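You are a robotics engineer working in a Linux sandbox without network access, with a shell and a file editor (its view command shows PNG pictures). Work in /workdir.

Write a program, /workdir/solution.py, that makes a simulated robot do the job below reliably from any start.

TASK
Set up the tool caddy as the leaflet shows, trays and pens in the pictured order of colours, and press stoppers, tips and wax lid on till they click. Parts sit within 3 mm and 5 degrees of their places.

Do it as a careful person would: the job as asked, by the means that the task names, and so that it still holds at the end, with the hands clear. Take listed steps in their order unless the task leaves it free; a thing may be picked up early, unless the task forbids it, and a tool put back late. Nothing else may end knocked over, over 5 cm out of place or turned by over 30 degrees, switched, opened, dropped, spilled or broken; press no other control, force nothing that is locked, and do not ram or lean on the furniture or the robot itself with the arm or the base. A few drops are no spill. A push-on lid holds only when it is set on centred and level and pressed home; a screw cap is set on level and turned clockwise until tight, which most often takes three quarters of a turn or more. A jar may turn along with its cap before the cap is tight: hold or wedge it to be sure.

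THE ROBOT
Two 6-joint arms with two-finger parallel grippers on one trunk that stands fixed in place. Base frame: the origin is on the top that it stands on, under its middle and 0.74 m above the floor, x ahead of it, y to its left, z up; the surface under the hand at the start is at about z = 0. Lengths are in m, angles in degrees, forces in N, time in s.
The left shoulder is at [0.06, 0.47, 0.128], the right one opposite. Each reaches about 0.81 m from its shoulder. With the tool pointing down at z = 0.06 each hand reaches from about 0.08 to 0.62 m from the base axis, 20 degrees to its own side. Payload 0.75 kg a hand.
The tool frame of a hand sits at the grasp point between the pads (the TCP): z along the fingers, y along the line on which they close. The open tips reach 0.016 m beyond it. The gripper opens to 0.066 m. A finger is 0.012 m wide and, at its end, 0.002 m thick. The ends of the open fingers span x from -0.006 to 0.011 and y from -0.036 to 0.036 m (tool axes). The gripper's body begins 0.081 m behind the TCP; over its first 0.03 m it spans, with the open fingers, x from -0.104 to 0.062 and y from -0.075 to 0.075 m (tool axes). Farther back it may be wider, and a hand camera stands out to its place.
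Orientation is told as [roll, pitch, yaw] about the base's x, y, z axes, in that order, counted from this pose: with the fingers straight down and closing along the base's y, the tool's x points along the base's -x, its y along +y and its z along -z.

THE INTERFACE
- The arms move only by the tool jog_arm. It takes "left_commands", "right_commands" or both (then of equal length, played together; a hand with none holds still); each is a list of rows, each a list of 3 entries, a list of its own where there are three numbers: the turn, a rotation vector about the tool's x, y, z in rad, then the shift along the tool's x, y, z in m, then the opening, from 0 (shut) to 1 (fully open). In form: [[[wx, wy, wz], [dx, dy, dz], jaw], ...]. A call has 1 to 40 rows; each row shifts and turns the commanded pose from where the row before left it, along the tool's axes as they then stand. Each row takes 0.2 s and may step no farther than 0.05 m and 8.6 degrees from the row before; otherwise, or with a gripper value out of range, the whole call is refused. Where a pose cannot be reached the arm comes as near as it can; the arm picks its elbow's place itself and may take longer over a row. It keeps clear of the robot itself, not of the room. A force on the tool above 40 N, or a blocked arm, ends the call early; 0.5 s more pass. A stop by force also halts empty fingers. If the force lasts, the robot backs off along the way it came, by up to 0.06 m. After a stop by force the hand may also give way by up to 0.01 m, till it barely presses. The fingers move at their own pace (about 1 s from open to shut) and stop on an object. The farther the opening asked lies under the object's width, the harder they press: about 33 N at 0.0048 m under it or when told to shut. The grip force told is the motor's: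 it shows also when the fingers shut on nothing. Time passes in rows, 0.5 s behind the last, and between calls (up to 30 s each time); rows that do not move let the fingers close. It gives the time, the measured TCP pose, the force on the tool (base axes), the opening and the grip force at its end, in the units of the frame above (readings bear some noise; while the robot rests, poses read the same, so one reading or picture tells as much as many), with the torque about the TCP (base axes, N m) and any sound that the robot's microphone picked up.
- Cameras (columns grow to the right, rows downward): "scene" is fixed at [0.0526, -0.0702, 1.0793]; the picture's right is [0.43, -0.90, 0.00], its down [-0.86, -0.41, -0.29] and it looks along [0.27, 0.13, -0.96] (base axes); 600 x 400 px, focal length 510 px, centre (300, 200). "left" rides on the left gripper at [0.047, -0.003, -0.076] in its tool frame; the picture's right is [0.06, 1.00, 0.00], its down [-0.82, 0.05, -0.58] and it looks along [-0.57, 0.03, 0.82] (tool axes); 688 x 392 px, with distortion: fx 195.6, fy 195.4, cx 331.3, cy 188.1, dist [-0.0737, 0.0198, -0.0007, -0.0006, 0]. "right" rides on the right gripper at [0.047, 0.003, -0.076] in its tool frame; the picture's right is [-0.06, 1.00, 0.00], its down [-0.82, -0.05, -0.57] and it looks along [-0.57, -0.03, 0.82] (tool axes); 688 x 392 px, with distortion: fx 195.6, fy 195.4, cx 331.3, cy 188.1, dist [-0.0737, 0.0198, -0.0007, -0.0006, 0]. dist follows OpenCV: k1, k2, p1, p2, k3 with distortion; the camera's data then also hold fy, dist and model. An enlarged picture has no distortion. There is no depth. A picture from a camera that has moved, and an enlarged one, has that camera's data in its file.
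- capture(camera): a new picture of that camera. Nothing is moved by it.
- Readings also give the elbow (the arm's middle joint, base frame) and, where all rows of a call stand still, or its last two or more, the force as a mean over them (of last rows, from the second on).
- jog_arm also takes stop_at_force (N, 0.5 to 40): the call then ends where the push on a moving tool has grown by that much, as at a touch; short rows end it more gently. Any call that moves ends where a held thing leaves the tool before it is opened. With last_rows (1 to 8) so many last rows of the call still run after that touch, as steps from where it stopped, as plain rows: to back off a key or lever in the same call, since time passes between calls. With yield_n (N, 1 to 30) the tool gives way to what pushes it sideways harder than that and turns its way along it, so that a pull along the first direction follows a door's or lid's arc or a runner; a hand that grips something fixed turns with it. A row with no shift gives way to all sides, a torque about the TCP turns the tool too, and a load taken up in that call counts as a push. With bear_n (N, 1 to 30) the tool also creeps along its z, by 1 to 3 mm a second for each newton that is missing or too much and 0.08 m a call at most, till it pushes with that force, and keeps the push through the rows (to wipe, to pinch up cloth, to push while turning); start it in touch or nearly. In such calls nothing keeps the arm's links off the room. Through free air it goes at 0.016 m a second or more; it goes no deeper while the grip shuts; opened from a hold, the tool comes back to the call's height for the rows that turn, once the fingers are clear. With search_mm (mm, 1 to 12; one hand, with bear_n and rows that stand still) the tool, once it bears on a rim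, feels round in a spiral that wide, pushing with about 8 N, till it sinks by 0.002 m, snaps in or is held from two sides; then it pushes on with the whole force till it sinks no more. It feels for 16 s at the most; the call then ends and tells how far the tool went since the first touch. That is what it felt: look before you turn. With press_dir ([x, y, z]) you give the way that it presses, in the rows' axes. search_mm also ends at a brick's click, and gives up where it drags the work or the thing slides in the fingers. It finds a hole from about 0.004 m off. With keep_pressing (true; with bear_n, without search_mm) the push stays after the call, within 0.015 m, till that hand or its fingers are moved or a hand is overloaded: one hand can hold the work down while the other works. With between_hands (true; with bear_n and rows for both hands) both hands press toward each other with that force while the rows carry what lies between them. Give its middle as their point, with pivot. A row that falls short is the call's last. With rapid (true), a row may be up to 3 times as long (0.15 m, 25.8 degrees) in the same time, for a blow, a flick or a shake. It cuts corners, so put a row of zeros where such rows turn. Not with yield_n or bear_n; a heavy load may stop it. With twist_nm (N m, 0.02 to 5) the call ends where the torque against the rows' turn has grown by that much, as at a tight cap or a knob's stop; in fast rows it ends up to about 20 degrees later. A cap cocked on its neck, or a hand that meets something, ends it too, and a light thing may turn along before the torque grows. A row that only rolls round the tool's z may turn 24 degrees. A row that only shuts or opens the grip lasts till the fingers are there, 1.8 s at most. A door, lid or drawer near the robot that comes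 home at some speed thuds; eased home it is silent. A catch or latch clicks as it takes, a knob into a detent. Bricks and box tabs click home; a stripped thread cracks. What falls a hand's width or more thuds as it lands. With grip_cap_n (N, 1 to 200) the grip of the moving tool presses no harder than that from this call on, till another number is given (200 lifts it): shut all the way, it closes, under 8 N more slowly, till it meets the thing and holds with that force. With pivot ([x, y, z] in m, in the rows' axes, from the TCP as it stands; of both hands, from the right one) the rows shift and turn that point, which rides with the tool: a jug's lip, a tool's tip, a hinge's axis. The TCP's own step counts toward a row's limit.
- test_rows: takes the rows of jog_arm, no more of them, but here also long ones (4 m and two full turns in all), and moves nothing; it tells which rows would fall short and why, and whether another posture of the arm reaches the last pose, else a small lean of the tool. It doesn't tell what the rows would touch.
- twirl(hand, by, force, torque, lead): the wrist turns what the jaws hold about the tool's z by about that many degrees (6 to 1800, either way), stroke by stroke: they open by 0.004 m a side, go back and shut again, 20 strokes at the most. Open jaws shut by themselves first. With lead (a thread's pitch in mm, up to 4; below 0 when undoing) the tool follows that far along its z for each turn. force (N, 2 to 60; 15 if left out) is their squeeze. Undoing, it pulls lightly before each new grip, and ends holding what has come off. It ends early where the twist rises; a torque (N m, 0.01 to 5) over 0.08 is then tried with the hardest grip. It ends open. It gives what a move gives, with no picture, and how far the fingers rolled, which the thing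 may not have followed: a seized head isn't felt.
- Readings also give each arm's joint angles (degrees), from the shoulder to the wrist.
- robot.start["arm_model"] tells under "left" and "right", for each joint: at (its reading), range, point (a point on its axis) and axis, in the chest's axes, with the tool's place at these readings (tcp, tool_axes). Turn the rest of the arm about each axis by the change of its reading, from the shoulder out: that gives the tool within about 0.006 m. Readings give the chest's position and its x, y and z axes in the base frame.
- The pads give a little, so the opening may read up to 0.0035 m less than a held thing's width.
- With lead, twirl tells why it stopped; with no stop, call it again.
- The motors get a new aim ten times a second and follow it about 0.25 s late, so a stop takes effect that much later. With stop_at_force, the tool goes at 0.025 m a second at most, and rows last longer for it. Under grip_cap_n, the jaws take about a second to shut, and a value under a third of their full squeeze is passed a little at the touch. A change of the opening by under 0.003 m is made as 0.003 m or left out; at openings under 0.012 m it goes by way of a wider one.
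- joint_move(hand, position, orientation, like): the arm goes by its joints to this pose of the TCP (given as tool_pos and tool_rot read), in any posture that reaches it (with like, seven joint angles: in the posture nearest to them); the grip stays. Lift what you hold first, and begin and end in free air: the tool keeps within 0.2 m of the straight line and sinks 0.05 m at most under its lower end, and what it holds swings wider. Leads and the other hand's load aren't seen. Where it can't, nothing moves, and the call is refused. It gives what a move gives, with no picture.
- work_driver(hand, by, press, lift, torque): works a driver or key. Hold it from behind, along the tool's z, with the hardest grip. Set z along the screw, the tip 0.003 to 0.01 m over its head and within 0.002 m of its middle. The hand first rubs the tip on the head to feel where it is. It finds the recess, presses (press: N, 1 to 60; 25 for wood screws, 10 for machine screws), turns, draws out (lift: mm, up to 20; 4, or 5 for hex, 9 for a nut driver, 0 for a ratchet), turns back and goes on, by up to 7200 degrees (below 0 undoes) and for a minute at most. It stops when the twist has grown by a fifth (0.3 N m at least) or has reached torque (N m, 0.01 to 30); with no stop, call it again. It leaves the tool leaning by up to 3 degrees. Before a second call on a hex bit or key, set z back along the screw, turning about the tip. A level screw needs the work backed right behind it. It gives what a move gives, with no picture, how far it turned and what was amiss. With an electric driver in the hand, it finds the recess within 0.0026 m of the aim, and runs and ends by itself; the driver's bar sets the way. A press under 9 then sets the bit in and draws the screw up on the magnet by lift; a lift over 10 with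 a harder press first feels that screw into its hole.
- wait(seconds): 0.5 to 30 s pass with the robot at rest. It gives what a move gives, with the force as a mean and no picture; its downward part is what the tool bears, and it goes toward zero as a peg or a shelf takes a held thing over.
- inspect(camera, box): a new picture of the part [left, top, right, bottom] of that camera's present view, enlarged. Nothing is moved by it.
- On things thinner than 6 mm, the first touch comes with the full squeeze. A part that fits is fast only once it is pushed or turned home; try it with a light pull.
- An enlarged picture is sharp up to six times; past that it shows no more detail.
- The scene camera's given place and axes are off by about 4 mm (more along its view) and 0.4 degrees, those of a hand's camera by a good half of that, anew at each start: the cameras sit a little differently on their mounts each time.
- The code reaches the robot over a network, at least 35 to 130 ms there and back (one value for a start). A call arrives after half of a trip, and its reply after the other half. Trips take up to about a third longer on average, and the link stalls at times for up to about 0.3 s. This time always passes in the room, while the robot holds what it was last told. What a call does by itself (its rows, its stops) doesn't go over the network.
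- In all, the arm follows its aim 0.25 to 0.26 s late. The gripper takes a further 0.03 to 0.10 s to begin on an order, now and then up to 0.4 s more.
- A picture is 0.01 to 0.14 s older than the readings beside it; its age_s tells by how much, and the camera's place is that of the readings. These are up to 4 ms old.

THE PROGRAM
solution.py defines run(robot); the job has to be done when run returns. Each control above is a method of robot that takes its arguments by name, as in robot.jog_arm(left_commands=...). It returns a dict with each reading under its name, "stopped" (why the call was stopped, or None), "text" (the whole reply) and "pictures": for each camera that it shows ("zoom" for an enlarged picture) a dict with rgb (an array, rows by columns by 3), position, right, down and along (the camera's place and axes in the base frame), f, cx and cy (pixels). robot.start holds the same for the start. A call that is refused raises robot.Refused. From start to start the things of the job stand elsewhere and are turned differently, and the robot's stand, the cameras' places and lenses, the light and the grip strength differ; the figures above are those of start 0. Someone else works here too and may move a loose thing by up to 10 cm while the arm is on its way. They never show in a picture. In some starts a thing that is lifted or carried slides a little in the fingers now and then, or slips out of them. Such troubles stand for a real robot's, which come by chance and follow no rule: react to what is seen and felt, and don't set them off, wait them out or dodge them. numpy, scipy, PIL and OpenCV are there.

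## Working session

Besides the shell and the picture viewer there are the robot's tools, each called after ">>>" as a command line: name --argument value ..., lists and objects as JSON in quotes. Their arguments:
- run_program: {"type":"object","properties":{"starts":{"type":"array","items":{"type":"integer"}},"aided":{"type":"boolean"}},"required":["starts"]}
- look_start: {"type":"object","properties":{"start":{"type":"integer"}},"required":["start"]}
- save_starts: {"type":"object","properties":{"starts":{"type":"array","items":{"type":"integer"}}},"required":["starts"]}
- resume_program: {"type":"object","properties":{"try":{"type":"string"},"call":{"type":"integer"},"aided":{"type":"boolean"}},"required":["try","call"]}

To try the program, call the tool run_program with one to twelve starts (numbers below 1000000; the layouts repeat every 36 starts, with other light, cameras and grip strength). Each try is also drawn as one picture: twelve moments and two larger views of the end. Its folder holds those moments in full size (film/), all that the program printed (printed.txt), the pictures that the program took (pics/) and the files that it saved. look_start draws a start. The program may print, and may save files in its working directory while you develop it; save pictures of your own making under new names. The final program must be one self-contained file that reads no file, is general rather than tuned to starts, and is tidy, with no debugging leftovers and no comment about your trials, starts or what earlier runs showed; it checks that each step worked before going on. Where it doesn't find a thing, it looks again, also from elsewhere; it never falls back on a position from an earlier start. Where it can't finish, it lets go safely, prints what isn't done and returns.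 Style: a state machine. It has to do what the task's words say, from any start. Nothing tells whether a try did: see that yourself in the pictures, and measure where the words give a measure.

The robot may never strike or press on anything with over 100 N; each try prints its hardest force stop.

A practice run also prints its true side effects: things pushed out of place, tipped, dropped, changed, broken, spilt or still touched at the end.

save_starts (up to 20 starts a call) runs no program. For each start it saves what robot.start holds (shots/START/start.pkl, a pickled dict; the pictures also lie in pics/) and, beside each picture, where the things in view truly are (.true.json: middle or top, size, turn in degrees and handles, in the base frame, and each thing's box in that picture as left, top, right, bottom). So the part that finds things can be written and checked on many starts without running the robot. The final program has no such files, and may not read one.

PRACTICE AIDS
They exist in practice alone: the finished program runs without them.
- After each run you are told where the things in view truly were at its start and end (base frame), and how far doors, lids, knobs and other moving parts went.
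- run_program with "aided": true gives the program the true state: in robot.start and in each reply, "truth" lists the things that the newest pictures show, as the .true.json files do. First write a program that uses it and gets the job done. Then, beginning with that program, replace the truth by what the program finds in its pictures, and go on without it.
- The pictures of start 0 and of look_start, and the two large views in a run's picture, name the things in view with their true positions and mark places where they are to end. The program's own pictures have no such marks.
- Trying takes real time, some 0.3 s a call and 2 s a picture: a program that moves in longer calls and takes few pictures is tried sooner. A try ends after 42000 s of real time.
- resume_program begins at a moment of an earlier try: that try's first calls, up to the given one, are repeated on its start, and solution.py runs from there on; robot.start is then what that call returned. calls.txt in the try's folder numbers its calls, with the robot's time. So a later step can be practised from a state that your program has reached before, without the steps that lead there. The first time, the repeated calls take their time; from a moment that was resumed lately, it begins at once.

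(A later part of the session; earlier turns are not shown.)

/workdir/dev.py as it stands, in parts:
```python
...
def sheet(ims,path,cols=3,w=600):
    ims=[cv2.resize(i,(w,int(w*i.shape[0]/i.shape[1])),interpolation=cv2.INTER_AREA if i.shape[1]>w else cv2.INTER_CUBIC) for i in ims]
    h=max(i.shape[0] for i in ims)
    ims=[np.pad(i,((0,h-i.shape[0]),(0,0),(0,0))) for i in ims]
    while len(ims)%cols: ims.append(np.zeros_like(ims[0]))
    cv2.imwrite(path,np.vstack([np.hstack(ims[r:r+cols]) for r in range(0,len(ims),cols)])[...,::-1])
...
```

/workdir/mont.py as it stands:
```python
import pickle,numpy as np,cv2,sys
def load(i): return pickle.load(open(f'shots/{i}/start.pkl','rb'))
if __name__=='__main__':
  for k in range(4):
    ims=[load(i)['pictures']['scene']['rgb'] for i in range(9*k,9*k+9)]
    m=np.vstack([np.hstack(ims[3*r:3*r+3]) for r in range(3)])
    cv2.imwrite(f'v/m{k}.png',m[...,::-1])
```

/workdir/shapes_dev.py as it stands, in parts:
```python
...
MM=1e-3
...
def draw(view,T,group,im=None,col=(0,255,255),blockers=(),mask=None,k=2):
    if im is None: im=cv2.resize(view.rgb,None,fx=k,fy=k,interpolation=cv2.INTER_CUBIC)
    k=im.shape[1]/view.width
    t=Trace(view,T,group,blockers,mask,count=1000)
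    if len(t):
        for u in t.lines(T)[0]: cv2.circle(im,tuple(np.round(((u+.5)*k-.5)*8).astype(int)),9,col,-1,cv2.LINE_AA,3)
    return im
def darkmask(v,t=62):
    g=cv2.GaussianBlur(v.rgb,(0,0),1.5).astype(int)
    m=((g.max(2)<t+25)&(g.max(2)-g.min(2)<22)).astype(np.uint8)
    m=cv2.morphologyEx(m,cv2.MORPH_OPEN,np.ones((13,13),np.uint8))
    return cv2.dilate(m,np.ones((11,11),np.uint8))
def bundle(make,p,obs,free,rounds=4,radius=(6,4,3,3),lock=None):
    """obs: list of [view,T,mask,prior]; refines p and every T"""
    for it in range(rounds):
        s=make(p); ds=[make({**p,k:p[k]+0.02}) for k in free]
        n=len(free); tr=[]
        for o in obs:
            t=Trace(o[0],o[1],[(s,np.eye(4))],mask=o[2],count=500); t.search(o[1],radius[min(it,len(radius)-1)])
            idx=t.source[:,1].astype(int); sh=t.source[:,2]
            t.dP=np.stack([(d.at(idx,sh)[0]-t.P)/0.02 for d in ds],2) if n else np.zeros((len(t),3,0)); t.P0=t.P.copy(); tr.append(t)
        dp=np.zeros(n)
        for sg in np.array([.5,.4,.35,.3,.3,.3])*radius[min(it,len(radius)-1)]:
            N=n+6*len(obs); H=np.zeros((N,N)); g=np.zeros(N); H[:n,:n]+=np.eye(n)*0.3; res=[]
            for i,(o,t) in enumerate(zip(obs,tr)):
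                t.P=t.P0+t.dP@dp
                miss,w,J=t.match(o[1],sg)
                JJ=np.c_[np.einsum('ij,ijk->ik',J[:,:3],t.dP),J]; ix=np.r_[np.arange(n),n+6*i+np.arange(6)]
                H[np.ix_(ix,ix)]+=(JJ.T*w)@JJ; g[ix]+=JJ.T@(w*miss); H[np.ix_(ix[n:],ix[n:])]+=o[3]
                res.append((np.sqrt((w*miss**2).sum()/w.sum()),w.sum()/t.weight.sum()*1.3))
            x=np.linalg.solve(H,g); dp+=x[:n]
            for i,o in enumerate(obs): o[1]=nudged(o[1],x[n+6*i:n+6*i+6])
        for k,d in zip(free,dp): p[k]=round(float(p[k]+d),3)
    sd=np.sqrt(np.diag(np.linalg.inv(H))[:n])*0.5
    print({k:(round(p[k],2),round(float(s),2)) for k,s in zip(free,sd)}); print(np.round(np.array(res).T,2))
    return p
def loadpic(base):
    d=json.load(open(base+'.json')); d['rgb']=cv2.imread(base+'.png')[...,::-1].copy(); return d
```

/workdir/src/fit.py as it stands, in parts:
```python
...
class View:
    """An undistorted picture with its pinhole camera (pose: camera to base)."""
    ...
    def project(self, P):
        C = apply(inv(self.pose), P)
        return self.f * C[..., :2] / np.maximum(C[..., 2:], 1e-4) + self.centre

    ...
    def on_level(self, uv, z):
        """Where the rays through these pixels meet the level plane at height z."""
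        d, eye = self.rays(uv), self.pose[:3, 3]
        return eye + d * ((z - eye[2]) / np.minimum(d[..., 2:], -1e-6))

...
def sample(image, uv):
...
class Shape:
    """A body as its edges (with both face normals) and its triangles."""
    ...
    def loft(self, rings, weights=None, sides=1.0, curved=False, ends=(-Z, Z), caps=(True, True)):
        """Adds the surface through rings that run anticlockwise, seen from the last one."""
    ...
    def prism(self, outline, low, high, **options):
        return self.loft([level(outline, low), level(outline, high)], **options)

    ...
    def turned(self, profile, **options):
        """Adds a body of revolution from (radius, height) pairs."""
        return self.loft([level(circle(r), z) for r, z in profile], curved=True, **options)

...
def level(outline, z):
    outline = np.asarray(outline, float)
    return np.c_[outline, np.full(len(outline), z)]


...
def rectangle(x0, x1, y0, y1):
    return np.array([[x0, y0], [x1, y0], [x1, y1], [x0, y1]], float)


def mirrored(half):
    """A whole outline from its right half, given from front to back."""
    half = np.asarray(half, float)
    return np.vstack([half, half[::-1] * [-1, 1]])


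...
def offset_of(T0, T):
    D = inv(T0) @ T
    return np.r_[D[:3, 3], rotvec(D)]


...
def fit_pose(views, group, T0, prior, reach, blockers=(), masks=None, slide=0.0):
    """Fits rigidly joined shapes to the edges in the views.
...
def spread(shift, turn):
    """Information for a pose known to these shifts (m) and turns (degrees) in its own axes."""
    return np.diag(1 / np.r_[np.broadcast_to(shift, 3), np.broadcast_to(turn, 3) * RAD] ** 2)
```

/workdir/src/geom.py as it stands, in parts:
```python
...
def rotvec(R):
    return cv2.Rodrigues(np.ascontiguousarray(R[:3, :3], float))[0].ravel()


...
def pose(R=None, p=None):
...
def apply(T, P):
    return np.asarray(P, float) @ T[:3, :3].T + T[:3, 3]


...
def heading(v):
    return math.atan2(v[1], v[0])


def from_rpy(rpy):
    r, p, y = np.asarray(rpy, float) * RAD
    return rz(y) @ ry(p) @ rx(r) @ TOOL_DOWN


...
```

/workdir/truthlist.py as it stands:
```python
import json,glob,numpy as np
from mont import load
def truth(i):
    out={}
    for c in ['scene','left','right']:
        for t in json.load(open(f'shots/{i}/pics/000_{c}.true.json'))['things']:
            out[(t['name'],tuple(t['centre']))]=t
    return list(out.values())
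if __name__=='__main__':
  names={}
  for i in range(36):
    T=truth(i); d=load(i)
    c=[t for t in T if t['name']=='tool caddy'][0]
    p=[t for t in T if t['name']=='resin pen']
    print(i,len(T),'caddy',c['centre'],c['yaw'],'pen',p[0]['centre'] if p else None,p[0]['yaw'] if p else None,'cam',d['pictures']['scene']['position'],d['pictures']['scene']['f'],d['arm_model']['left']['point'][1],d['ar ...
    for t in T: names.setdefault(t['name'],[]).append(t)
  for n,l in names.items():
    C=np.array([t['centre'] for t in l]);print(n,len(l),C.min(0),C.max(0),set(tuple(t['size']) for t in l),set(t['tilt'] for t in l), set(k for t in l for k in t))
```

View /workdir/v/a.png

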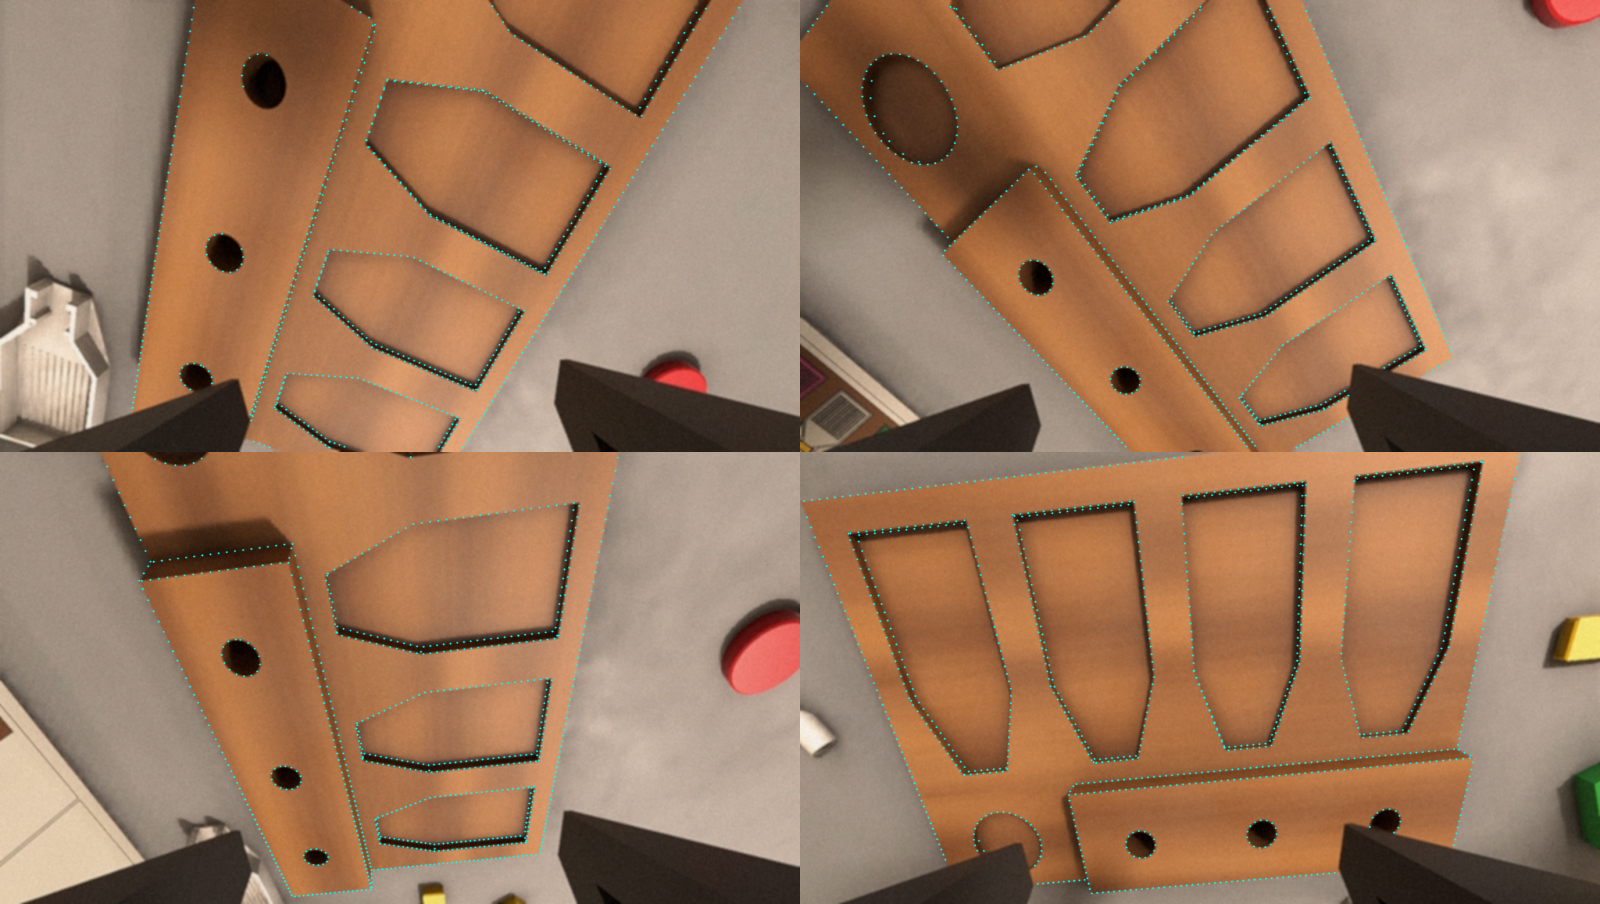

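```bash
cd /workdir; cat >> shapes_dev.py <<'E'
def tray(p):
    s=Shape(); g=lambda k:p[k]*MM
    s.prism(mirrored([[g('w'),-.046],[g('w'),g('sh')],[g('bn'),.046]]),0,g('base'),weights=[0.6,0.3],sides=0,caps=(False,False))
    half=[[g('w'),-.046],[g('w'),g('sh')],[g('n'),g('ny')],[g('n'),.046],[g('r'),.046],[g('r'),g('r3')],[g('ni'),g('r3')],[g('ni'),g('r2')],[g('r'),g('r2')],[g('r'),g('r1')],[g('ni'),g('r1')],[g('ni')+1e-6,g('nyi')],[g('wi'),g('shi')],[g('wi'),g('back')]]
    s.prism(mirrored(half),g('base'),g('h'),weights=[0.3,1],sides=0.5,ends=(Z,Z),caps=(False,False))
    return s
TRAY=dict(w=22.5,sh=12,bn=10.3,base=2,n=10.3,ny=29,r=5.8,r3=42.4,r2=32,r1=29.8,ni=8.3,nyi=28.3,wi=20.5,shi=11.4,back=-44,h=17)
def stopper(p):
    g=lambda k:p[k]*MM; r=lambda cx,cy,z:level(rectangle(-g('w')+cx,g('w')-cx,-g('t')+cy,g('t')-cy),z)
    return Shape().loft([r(g('c0'),g('d0'),0),r(0,0,g('h0')),r(0,0,.028-g('h1')),r(g('c1'),g('d1'),.028)])
STOPPER=dict(w=8,t=5,c0=1.2,d0=1.2,h0=2.2,c1=1,d1=1,h1=1)
def tip(p):
    g=lambda k:p[k]*MM
    s=Shape().turned([(g('hr'),g('hd')),(g('hc'),0),(g('r'),0),(g('r'),g('h0')),(g('r1'),g('h1'))],weights=[1,1,1,.5,1],ends=(-Z,Z),caps=(True,True))
    return s.prism(rectangle(-g('bw'),g('bw'),-g('bt'),g('bt')),g('h1'),g('top'),weights=[0,1])
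TIP=dict(hr=2.8,hd=1.5,hc=4.2,r=7,h0=14,r1=5,h1=16.5,bw=5.5,bt=1.4,top=26)
def pot(p):
    g=lambda k:p[k]*MM
    return Shape().turned([(g('r'),0),(.017,g('h0')),(g('r1'),g('h0')),(g('r1'),g('h1')),(g('r2'),g('h2')),(g('r3'),g('h2'))],weights=[1,1,0.01,0.01,1,1])
POT=dict(r=17,h0=15,r1=15,h1=19,r2=14,h2=21,r3=12.6)
def lid(p):
    g=lambda k:p[k]*MM
    return Shape().turned([(g('r'),0),(g('r'),g('h0')),(g('r1'),.011)])
LID=dict(r=17.5,h0=10,r1=16.3)
def pen(p):
    g=lambda k:p[k]*MM
    s=Shape().turned([(g('r0'),0),(g('r'),g('h0')),(g('r'),g('h1')),(g('r2'),g('h2'))],weights=[1,-1,-1,1])
    return s.turned([(g('rn'),g('h2')),(g('rn'),g('h3')),(g('r4'),g('h4')),(g('r5'),.112)],weights=[0,-1,-1,-1])
PEN=dict(r0=5.8,r=7,h0=2,h1=95,r2=6,h2=102,rn=2.5,h3=109.5,r4=2,h4=111.2,r5=1)
def lying(c,az,roll=0,length=0): 
    R=rz(az*RAD)@ry(np.pi/2)@rz(roll*RAD); return pose(R,np.array(c)-R[:,2]*length/2)
E
cat > t5.py <<'E'
from shapes_dev import *
L=pickle.load(open('log6.pkl','rb')); ims=[]
def go(tag,make,p,T0,free,prior,reach=0.003,slide=0.02,pick=(0,3),reps=2):
    p=dict(p); print('==',tag)
    for rep in range(reps):
        s=make(p); obs=[]
        for l in L:
            if l['tag']!=tag: continue
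            v=View(l['zoom']); m=darkmask(v,30)
            f=fit_pose([v],[(s,np.eye(4))],T0,prior,reach,masks=[m],slide=slide)
            if rep==reps-1: print(round(f.score,2),np.round(np.r_[(f.T-T0)[:3,3]*1e3,rotvec(f.T[:3,:3]@T0[:3,:3].T)/RAD],1))
            if f.score>0.4: obs.append([v,f.T,m,prior*0.3])
        if free: p=bundle(make,p,obs,free,radius=(8,5,4,3))
    s=make(p)
    for i in pick: o=obs[min(i,len(obs)-1)]; ims.append(draw(o[0],o[1],[(s,np.eye(4))],mask=o[2]))
go('tray',tray,TRAY,pose(rz(26*RAD),[0.389,0.214,0]),list(TRAY),spread(0.01,3),pick=(0,4,6))
go('stopper',stopper,STOPPER,lying([0.332,0.312,0.005],-12,90,0.028),list(STOPPER),spread(0.01,3),pick=(0,1,4))
go('tip',tip,TIP,lying([0.381,-0.29,0.007],-176,0,0.026),[k for k in TIP if k!='r'],spread(0.01,3),pick=(1,3,5))
go('pot',pot,POT,pose(None,[0.208,-0.186,0]),['h0','h2','r2','r3'],spread(0.01,3),pick=(2,))
go('pens',pen,PEN,lying([0.259,-0.331,0.019],156,0,0.112),list(PEN),spread(0.01,3),pick=(2,))
l=[l for l in L if l['tag']=='lid'][1]; c=View(l['zoom']).on_level([262*688/600,222*688/600],0.011); print(c)
go('lid',lid,LID,pose(None,[c[0],c[1],0]),list(LID),spread(0.01,3),pick=(2,))
sheet(ims,'v/a.png',3,600)
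E
python3 t5.py
```

```text
== tray
{'w': (22.66, 0.01), 'sh': (11.96, 0.03), 'bn': (10.54, 0.03), 'base': (1.6, 0.05), 'n': (10.59, 0.01), 'ny': (28.11, 0.03), 'r': (6.09, 0.01), 'r3': (42.56, 0.03), 'r2': (31.69, 0.02), 'r1': (29.33, 0.02), 'ni': (8.49, 0.01), 'nyi': (27.34, 0.03), 'wi': (20.51, 0.01), 'shi': (11.36, 0.03), 'back': (-43.82, 0.01), 'h': (15.6, 0.05)}
[[0.39 0.29 0.37 0.45 0.79 0.78 0.45]
 [0.93 0.95 0.96 0.93 0.71 0.67 0.93]]
0.94 [-7.  -0.3  4.8 -0.9  3.  -0.3]
0.73 [-6.6  0.   5.3  2.6  3.9  0.1]
0.69 [-5.2  0.8  0.7 -4.4 -1.8  1.1]
0.94 [-3.9 -0.3  5.2 -0.8  3.3 -0.3]
0.69 [-2.  -3.7  4.6 -1.8 -1.4 -0.4]
0.71 [-7.5 -0.2  1.2  1.1  3.1  0.3]
0.94 [-4.3  4.7  1.8 -0.4  2.4  0.4]
{'w': (22.69, 0.01), 'sh': (12.16, 0.03), 'bn': (11.02, 0.03), 'base': (1.22, 0.05), 'n': (10.48, 0.01), 'ny': (28.08, 0.03), 'r': (6.03, 0.01), 'r3': (42.62, 0.03), 'r2': (31.75, 0.03), 'r1': (29.39, 0.03), 'ni': (8.37, 0.01), 'nyi': (27.65, 0.03), 'wi': (20.52, 0.01), 'shi': (11.44, 0.03), 'back': (-43.8, 0.01), 'h': (15.13, 0.05)}
[[0.45 0.72 0.74 0.52 0.73 0.71 0.52]
 [0.94 0.75 0.7  0.91 0.72 0.68 0.92]]
== stopper
{'w': (8.09, 0.0), 't': (5.03, 0.01), 'c0': (1.31, 0.01), 'd0': (1.32, 0.02), 'h0': (2.05, 0.01), 'c1': (1.1, 0.04), 'd1': (1.48, 0.03), 'h1': (1.01, 0.01)}
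[[0.35 0.35 0.22 0.15 0.17]
 [0.95 0.95 0.97 0.95 0.96]]
0.95 [-6.4 -2.1  5.2 -0.8  2.1  0.9]
0.96 [-6.4  1.5  5.9 -1.8  1.8  1.2]
0.97 [-2.4 -1.5  5.4 -0.8  2.5  0.7]
0.95 [-2.1 -6.5 10.9 -2.   1.2  0.6]
0.96 [-4.6  1.7  2.1 -1.   1.9  1.1]
{'w': (8.09, 0.0), 't': (5.03, 0.01), 'c0': (1.3, 0.01), 'd0': (1.32, 0.02), 'h0': (2.05, 0.01), 'c1': (1.11, 0.04), 'd1': (1.48, 0.03), 'h1': (1.0, 0.01)}
[[0.35 0.35 0.22 0.16 0.18]
 [0.95 0.95 0.97 0.95 0.96]]
== tip
{'hr': (3.28, 0.09), 'hd': (1.22, 0.04), 'hc': (4.57, 0.02), 'h0': (13.07, 0.02), 'r1': (4.95, 0.01), 'h1': (16.05, 0.02), 'bw': (5.33, 0.03), 'bt': (1.45, 0.01), 'top': (25.81, 0.02)}
[[0.41 0.4  0.45 0.32 0.43 0.45]
 [0.86 0.88 0.87 0.91 0.8  0.8 ]]
0.87 [ 2.4 -4.2  0.7 -0.8  0.4  2.8]
0.89 [ 1.6 -1.4  0.2 -3.9 -0.6  2.6]
0.88 [-0.1 -4.8  0.8 -1.4  0.   2.8]
0.92 [-1.  -2.1  0.6 -3.6  0.5  2.8]
0.85 [ 2.3 -5.2  1.1  0.7  0.4  2.5]
0.8 [-0.1  0.6 -1.8 -4.9 -0.5  3.1]
{'hr': (3.12, 0.05), 'hd': (1.16, 0.03), 'hc': (4.56, 0.02), 'h0': (13.06, 0.02), 'r1': (4.96, 0.01), 'h1': (16.04, 0.02), 'bw': (5.34, 0.03), 'bt': (1.45, 0.01), 'top': (25.81, 0.02)}
[[0.42 0.4  0.44 0.31 0.43 0.45]
 [0.85 0.88 0.87 0.91 0.8  0.8 ]]
== pot
{'h0': (14.05, 0.02), 'h2': (20.07, 0.02), 'r2': (14.04, 0.01), 'r3': (12.86, 0.01)}
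[[0.41 0.34 0.3 ]
 [0.86 0.92 0.92]]
0.88 [ 6.6 -6.   1.4 -1.4 -1.  -0. ]
0.92 [ 7.3 -4.   2.  -0.9  0.3  0.4]
0.92 [ 4.5 -2.5 -0.7 -1.9 -1.6 -0.2]
{'h0': (14.05, 0.02), 'h2': (20.07, 0.02), 'r2': (14.04, 0.01), 'r3': (12.86, 0.01)}
[[0.41 0.34 0.31]
 [0.86 0.92 0.92]]
== pens
{'r0': (4.67, 0.19), 'r': (6.78, 0.02), 'h0': (2.03, 0.14), 'h1': (99.99, 0.51), 'r2': (6.35, 0.09), 'h2': (102.92, 0.15), 'rn': (2.88, 0.03), 'h3': (111.2, 0.19), 'r4': (0.24, 0.56), 'h4': (112.5, 0.24), 'r5': (-0.2, 0.86)}
[[0.45 0.39 0.5  0.75]
 [0.95 0.93 0.95 0.51]]
0.55 [ 5.7 -4.3  1.8 -2.  -4.   1.9]
0.97 [ 4.5 -2.   3.1 -5.9 -0.4  2.9]
0.93 [ 7.8 -0.8  6.3 -1.1 -3.1  4.1]
0.56 [-0.6  0.7 -1.3  1.2  1.9  1.9]
{'r0': (4.64, 0.26), 'r': (6.8, 0.03), 'h0': (2.02, 0.14), 'h1': (100.08, 0.55), 'r2': (6.12, 0.08), 'h2': (103.72, 0.45), 'rn': (2.91, 0.03), 'h3': (111.19, 0.51), 'r4': (1.93, 0.17), 'h4': (112.54, 0.49), 'r5': (-0.27, 0.91)}
[[0.45 0.38 0.48 0.76]
 [0.95 0.96 0.95 0.53]]
[ 0.1614 -0.0261  0.011 ]
== lid
{'r': (17.0, 0.04), 'h0': (9.5, 0.02), 'r1': (16.29, 0.04)}
[[0.54 0.87 0.51]
 [0.91 0.77 0.92]]
0.93 [-0.9 -1.9  3.1 -1.8 -0.7 -0.2]
0.79 [ 0.3  0.6  5.2  1.4  2.3 -0. ]
0.93 [-2.3 -0.9  1.5 -2.3 -1.8  0.1]
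{'r': (16.81, 0.04), 'h0': (9.19, 0.02), 'r1': (16.56, 0.04)}
[[0.75 0.36 0.66]
 [0.81 0.98 0.87]]
```

View /workdir/v/a.png

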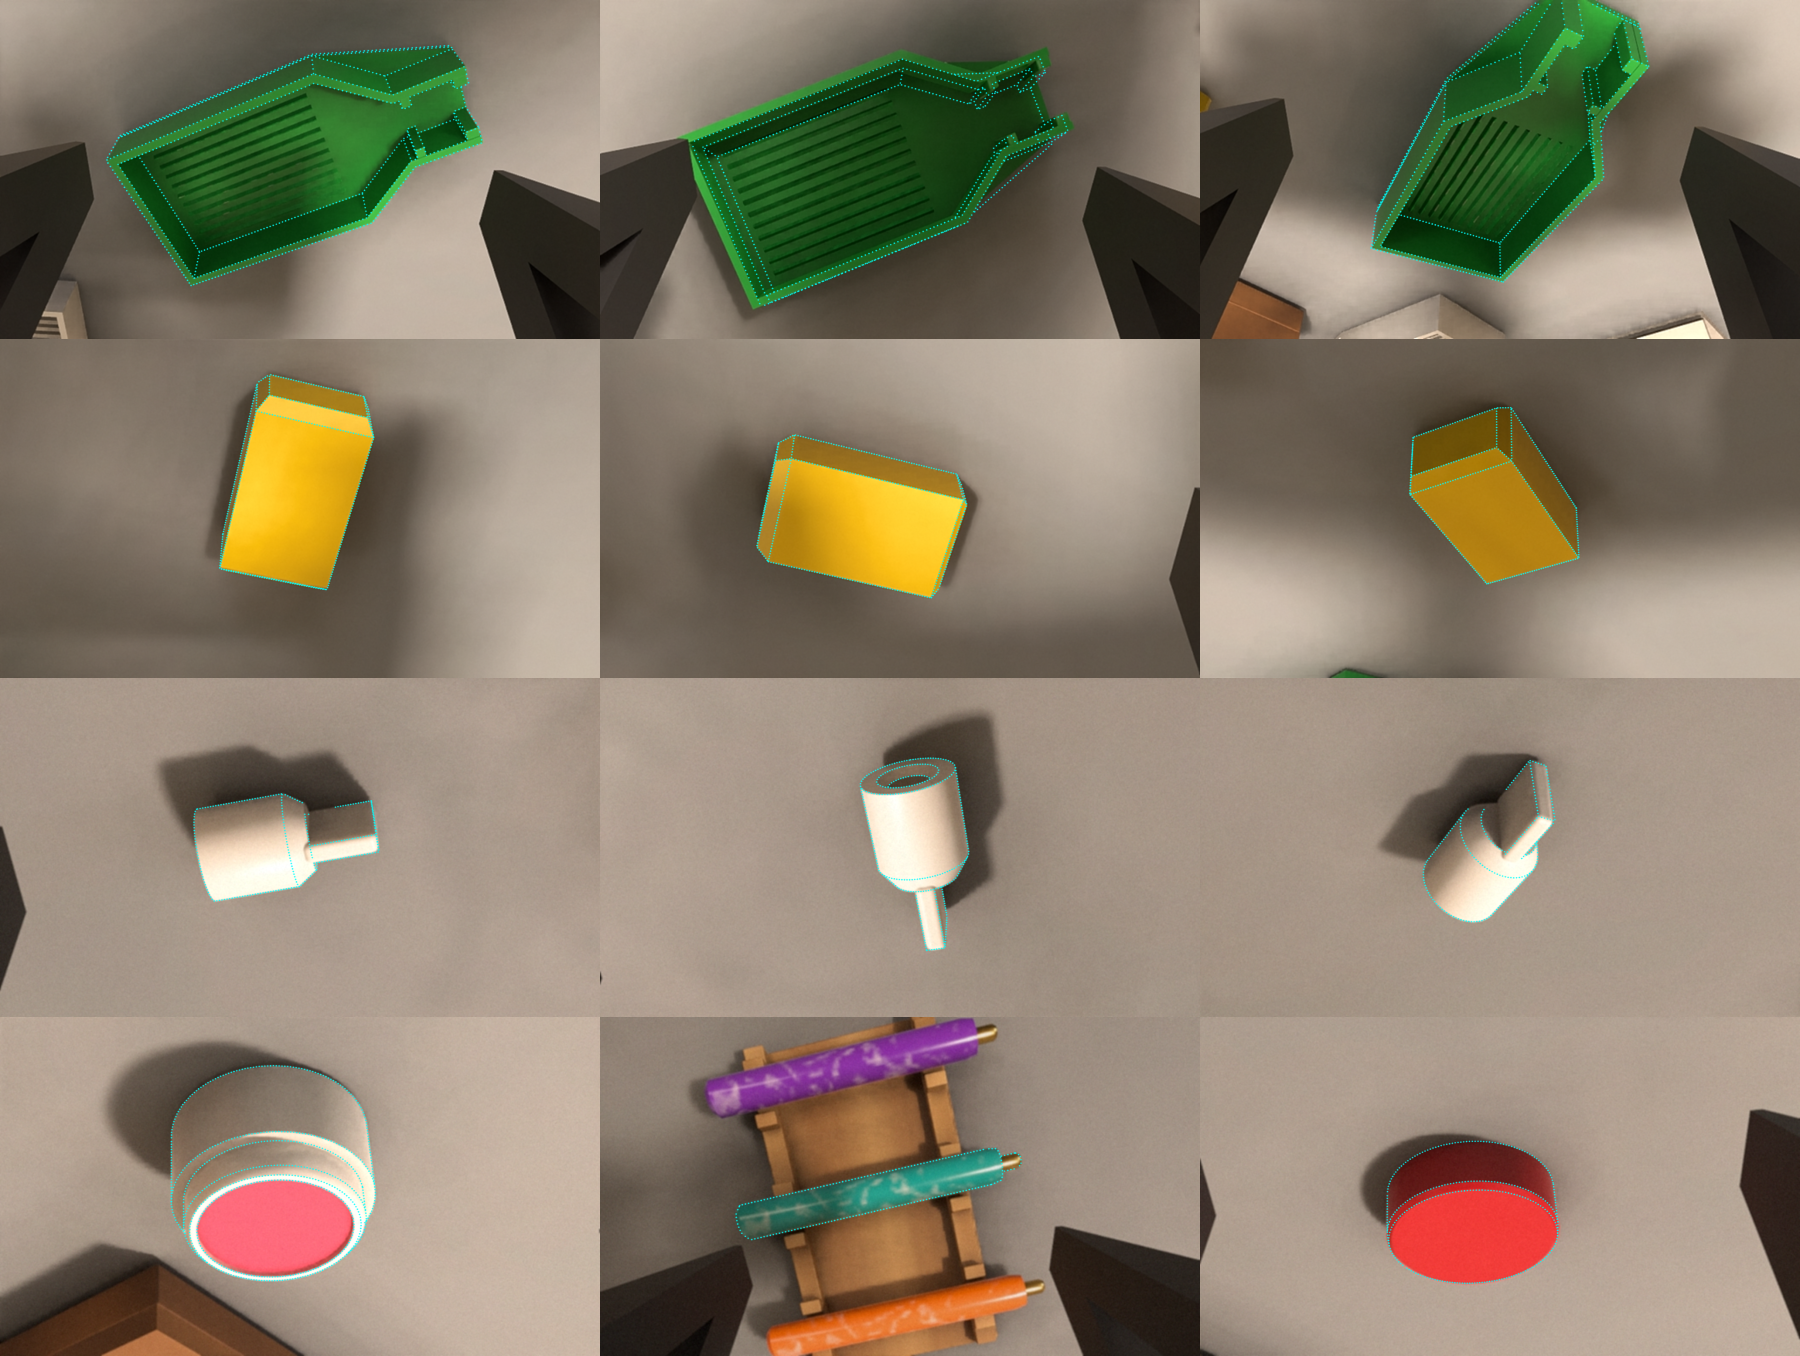

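```bash
cd /workdir; python3 - <<'E'
s=open('shapes_dev.py').read()
s=s.replace("""        s=make(p); ds=[make({**p,k:p[k]+0.02}) for k in free]
        n=len(free); tr=[]
        for o in obs:
""","""        n=len(free); tr=[]
        for o in obs:
            ex=o[4] if len(o)>4 else {}
            s=make({**p,**ex}); ds=[make({**p,**ex,k:p[k]+0.02}) for k in free]
""")
s+='''
def fingers(p):
    g=lambda k:p[k]*MM; s=Shape(); w=p['open']/2+g('w0')
    for k in (1,-1):
        r=lambda x0,x1,y0,y1,z:level(rectangle(k*g('dx')+x0,k*g('dx')+x1,*sorted([k*(w+y0),k*(w+y1)])),z)
        s.loft([r(g('a1'),g('b1'),g('i1'),g('o1'),-0.02),r(g('a0'),g('b0'),0,g('o0'),0.016)],weights=[0,1],sides=np.array([-1,1,1,-1])*1.0,caps=(False,True))
    return s
FING=dict(w0=0,a0=-6,b0=6,o0=2,a1=-15,b1=15,i1=1,o1=14,dx=0)
'''
open('shapes_dev.py','w').write(s)
E
cat > t6.py <<'E'
from shapes_dev import *
L,_=pickle.load(open('log7.pkl','rb')); ims=[]
p=dict(FING)
use=[l for l in L if l['tag'].split()[0] in('tip','own') and l['r']['left_grip_width']>0.01]
Ts={}
for rep in range(4):
    obs=[]
    for i,l in enumerate(use):
        r=l['r']; T0=pose(from_rpy(r['left_tool_rot']),r['left_tool_pos']); ex={'open':r['left_grip_width']}
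        s=fingers({**p,**ex}); v=View(l['zoom']); own=l['h']=='left'
        pr=spread(0.003,0.3) if own else spread([0.01,0.01,0.01],3)
        f=fit_pose([v],[(s,np.eye(4))],T0,pr,0.003,slide=0.004 if own else 0.025)
        if rep==3: print(l['tag'],round(f.score,2),np.round(offset_of(T0,f.T)*np.r_[1e3,1e3,1e3,1/RAD,1/RAD,1/RAD],1))
        obs.append([v,f.T,None,pr*(30 if own else 3),ex])
    p=bundle(fingers,p,obs,[k for k in p if k!='a0'],radius=(10,6,4,3))
sheet([draw(o[0],o[1],[(fingers({**p,**o[4]}),np.eye(4))]) for o in obs[:9]],'v/a.png')
E
python3 t6.py
```

```text
{'w0': (0.26, 0.02), 'b0': (4.44, 0.04), 'o0': (2.13, 0.03), 'a1': (-19.11, 0.08), 'b1': (11.92, 0.05), 'i1': (3.77, 0.02), 'o1': (18.11, 0.05), 'dx': (-0.15, 0.01)}
[[0.87 0.54 0.46 0.51 0.19 0.25 0.06 0.19 0.27 0.18]
 [0.52 0.54 0.84 0.72 0.98 0.98 0.99 0.97 0.93 0.95]]
{'w0': (-0.18, 0.02), 'b0': (4.1, 0.03), 'o0': (1.32, 0.03), 'a1': (-18.94, 0.07), 'b1': (11.24, 0.04), 'i1': (3.71, 0.02), 'o1': (17.99, 0.05), 'dx': (-0.14, 0.01)}
[[0.33 0.24 0.32 0.25 0.18 0.21 0.06 0.27 0.08 0.25]
 [0.95 0.99 0.98 0.98 0.99 0.98 1.   0.97 0.99 0.94]]
{'w0': (-0.18, 0.02), 'b0': (4.21, 0.04), 'o0': (1.31, 0.03), 'a1': (-18.92, 0.08), 'b1': (11.23, 0.04), 'i1': (3.71, 0.02), 'o1': (18.02, 0.05), 'dx': (-0.14, 0.01)}
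[[0.33 0.53 0.32 0.27 0.18 0.2  0.18 0.27 0.08 0.26]
 [0.95 0.6  0.98 0.99 0.99 0.97 0.99 0.97 0.99 0.94]]
tip -90 1 0.97 [ -1.6 -11.7   6.7  -5.2  -3.8  -4. ]
own 1 0.58 [ 3.9  0.4  4.  -0.5  0.1  1.3]
tip -90 0.6 0.99 [ -4.1 -11.5   6.2  -5.1  -4.7  -4.1]
own 0.6 0.98 [ 6.4 -2.4 -4.  -0.3  0.2  0.2]
tip -90 0.25 0.99 [ -7.  -11.6   6.2  -5.2  -5.2  -3.9]
own 0.25 0.98 [ 6.6 -2.6 -4.4 -0.3  0.2 -0. ]
tip 0 0.25 0.99 [15.7  7.8  8.6 -1.8 -4.  -2.2]
tip -135 0.25 0.78 [-11.4  -0.7   5.8  -3.3   4.5  -0.5]
tip -180 0.25 0.99 [-6.5 -8.5  7.4  2.5  4.7 -1.9]
tip 90 0.25 0.95 [14.8 10.8  5.8  5.2  5.  -4.1]
{'w0': (-0.14, 0.02), 'b0': (4.31, 0.04), 'o0': (1.29, 0.03), 'a1': (-18.91, 0.08), 'b1': (11.24, 0.04), 'i1': (3.71, 0.02), 'o1': (18.04, 0.05), 'dx': (-0.14, 0.01)}
[[0.35 0.65 0.31 0.28 0.18 0.21 0.09 0.27 0.24 0.26]
 [0.95 0.56 0.98 0.98 0.99 0.97 0.99 0.96 0.98 0.94]]
```

View /workdir/v/a.png

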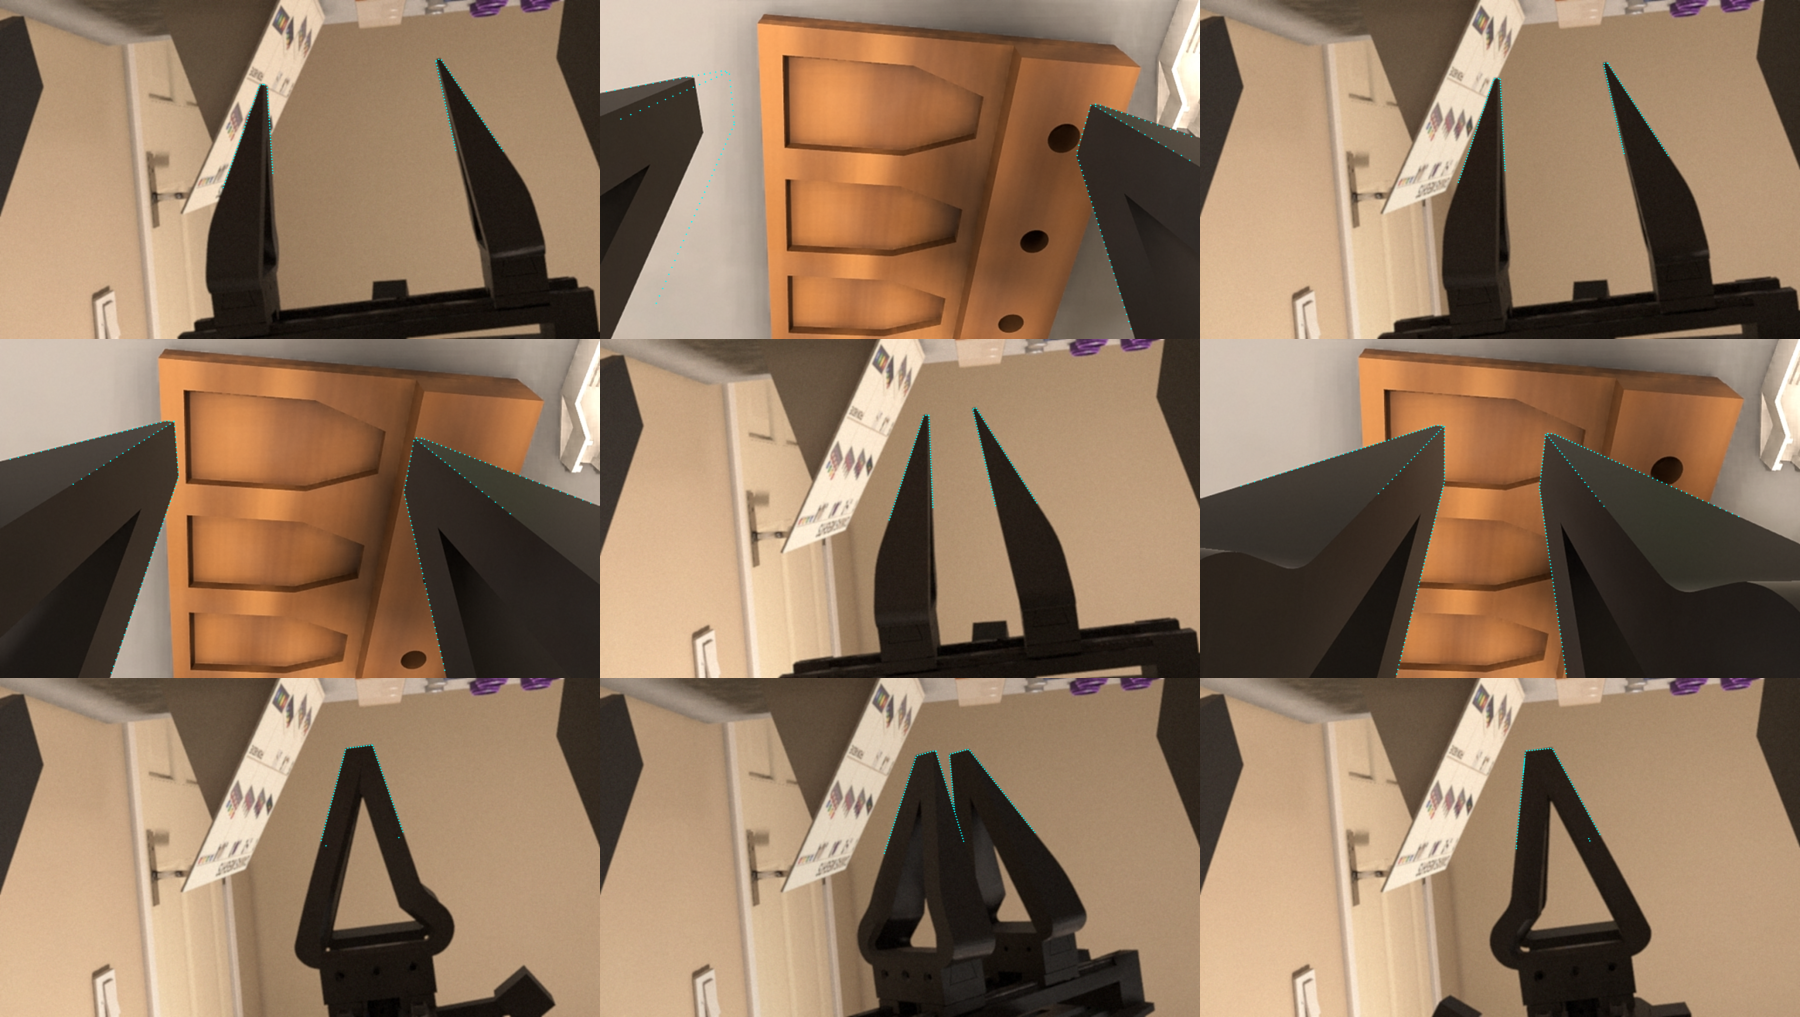

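```bash
cd /workdir; cat > t7.py <<'E'
from shapes_dev import *
from mont import load
v=View(loadpic('runs/004_start13/pics/001_zoom'))
cv2.imwrite('v/b.png',v.rgb[...,::-1])
def leaf(p):
    g=lambda k:p[k]*MM
    return Shape().prism(rectangle(-g('w'),g('w'),0,g('h')),-0.003,0,weights=[0,1],sides=0)
s0=View(load(13)['pictures']['scene'])
c=s0.on_level([[215,154],[372,154]],0.002); print(c,np.linalg.norm(c[0]-c[1]))
for z in (0.2,0.22,0.24,0.26):
    d=s0.on_level([[205,50],[381,51]],z); print(z,d.ravel(),np.linalg.norm(d[0]-d[1]))
E
python3 t7.py
```

```text
[[ 0.5026  0.2235  0.002 ]
 [ 0.4907 -0.2033  0.002 ]] 0.4270244049310688
0.2 [ 0.6986  0.2237  0.2     0.6835 -0.2145  0.2   ] 0.43846370228054965
0.22 [ 0.6851  0.2201  0.22    0.6703 -0.2107  0.22  ] 0.4310270723232812
0.24 [ 0.6716  0.2165  0.24    0.657  -0.2068  0.24  ] 0.4235904423660127
0.26 [ 0.6581  0.2129  0.26    0.6438 -0.203   0.26  ] 0.4161538124087443
```

View /workdir/v/b.png

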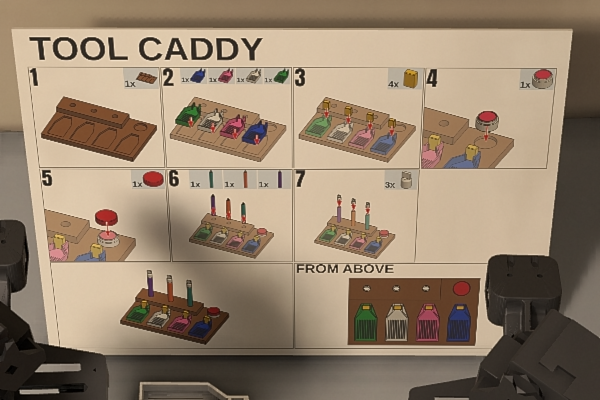

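```bash
cd /workdir; cat > t7.py <<'E'
from shapes_dev import *
from mont import load
from truthlist import truth
v=View(loadpic('runs/004_start13/pics/001_zoom'))
H=cv2.getPerspectiveTransform(np.float32([[11.5,28.5],[572.5,29.5],[543.5,355],[47.5,355]]),np.float32([[0,0],[840,0],[840,594],[0,594]]))
ref=cv2.warpPerspective(v.rgb,H,(840,594),flags=cv2.INTER_CUBIC); cv2.imwrite('v/ref.png',ref[...,::-1])
sift=cv2.SIFT_create(contrastThreshold=0.01)
g=cv2.cvtColor(ref,cv2.COLOR_RGB2GRAY); K=[];D=[]
for sx,sy in ((0.6,0.6),(0.6,0.35),(0.3,0.6)):
    k,d=sift.detectAndCompute(cv2.GaussianBlur(cv2.resize(g,None,fx=sx,fy=sy,interpolation=cv2.INTER_AREA),(0,0),1),None); K+=[(a.pt[0]/sx,a.pt[1]/sy) for a in k]; D.append(d)
K=np.array(K);D=np.vstack(D); ims=[]; out={}
for i in range(36):
    p=load(i)['pictures']['scene']; s=View(p)
    # rectify on a nominal plane first
    R=rz(-np.pi/2)@rx(55*RAD); T=pose(R,[0.52,0,0])
    uu,vv=np.meshgrid(np.arange(1100),np.arange(800)); P=apply(T,np.stack([(uu-550)/1200,(600-vv)/1200,0*uu],-1))
    uv=s.project(P); im=sample(s.rgb,uv)
    k,d=sift.detectAndCompute(cv2.cvtColor(im,cv2.COLOR_RGB2GRAY),None)
    m=[a for a,b,c,e in cv2.BFMatcher().knnMatch(d,D,k=4) if a.distance<0.8*e.distance]
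    A=K[[a.trainIdx for a in m]]; B=np.array([uv[int(k[a.queryIdx].pt[1]),int(k[a.queryIdx].pt[0])] for a in m])
    O=np.c_[(A[:,0]-420)/2000,(594-A[:,1])/2000,0*A[:,0]]
    Km=np.array([[s.f,0,s.centre[0]],[0,s.f,s.centre[1]],[0,0,1]])
    Hh,inl=cv2.findHomography(A,B,cv2.RANSAC,1.5); inl=inl.ravel()>0
    M=inv(s.pose)@T
    ok,rv,tv=cv2.solvePnP(O[inl],B[inl],Km,None,rotvec(M).copy(),M[:3,3].copy(),True)
    W=s.pose@pose(rot(rv),tv.ravel()); out[i]=W
    print(i,inl.sum(),np.round(W[:3,3],3),'yaw',round(heading(W[:3,0])/RAD,1),'lean',round(np.degrees(np.arcsin(W[2,2])),1))
    r=cv2.warpPerspective(s.rgb,Hh,(840,594),flags=cv2.INTER_CUBIC|cv2.WARP_INVERSE_MAP)
    ims.append(cv2.convertScaleAbs(r[60:,:],alpha=1.3))
sheet(ims,'v/a.png',6,300); pickle.dump(out,open('leaf.pkl','wb'))
E
python3 t7.py
```

```text
0 395 [ 0.524 -0.033  0.006] yaw -92.1 lean 30.5
1 284 [ 0.509 -0.013  0.011] yaw -92.7 lean 30.6
2 209 [ 0.524 -0.039  0.023] yaw -90.0 lean 30.0
3 191 [ 0.514 -0.115  0.017] yaw -89.8 lean 30.8
4 131 [ 0.497 -0.063  0.016] yaw -91.7 lean 29.7
5 202 [0.452 0.249 0.013] yaw -91.1 lean 30.8
6 318 [0.481 0.091 0.011] yaw -86.9 lean 30.7
7 148 [0.51  0.075 0.017] yaw -88.3 lean 30.1
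8 271 [0.444 0.058 0.004] yaw -92.9 lean 30.1
9 272 [0.519 0.044 0.011] yaw -91.8 lean 30.6
10 254 [ 0.53  -0.021  0.024] yaw -90.1 lean 29.9
11 342 [0.496 0.034 0.01 ] yaw -91.2 lean 31.1
12 286 [ 0.51  -0.098  0.008] yaw -91.3 lean 31.0
13 332 [0.494 0.011 0.013] yaw -91.7 lean 31.2
14 179 [0.457 0.056 0.011] yaw -94.3 lean 30.1
15 410 [0.523 0.036 0.016] yaw -91.4 lean 30.6
16 254 [ 0.526 -0.047  0.018] yaw -91.6 lean 30.3
17 243 [0.507 0.019 0.017] yaw -94.9 lean 29.9
18 383 [ 0.527 -0.098  0.022] yaw -90.0 lean 30.5
19 252 [0.516 0.08  0.019] yaw -90.2 lean 30.0
20 305 [0.527 0.056 0.012] yaw -91.6 lean 30.2
21 153 [ 0.452 -0.054  0.013] yaw -90.5 lean 30.4
22 366 [ 0.533 -0.042  0.013] yaw -87.6 lean 30.1
23 315 [0.522 0.047 0.016] yaw -90.5 lean 30.7
24 228 [ 0.504 -0.029  0.017] yaw -90.8 lean 30.6
25 87 [ 0.499 -0.013  0.018] yaw -89.6 lean 30.4
26 151 [0.493 0.002 0.011] yaw -89.0 lean 30.5
27 152 [ 0.513 -0.038  0.021] yaw -88.3 lean 29.7
28 104 [0.461 0.002 0.008] yaw -89.7 lean 30.2
29 348 [ 0.531 -0.003  0.013] yaw -89.5 lean 30.6
30 351 [ 0.511 -0.04   0.02 ] yaw -84.3 lean 30.3
31 319 [ 0.523 -0.004  0.018] yaw -91.0 lean 30.3
32 256 [0.517 0.042 0.009] yaw -90.7 lean 30.5
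33 238 [ 0.522 -0.044  0.016] yaw -89.3 lean 30.4
34 189 [ 0.512 -0.028  0.026] yaw -88.1 lean 29.8
35 319 [ 0.491 -0.096  0.015] yaw -83.5 lean 30.3
```

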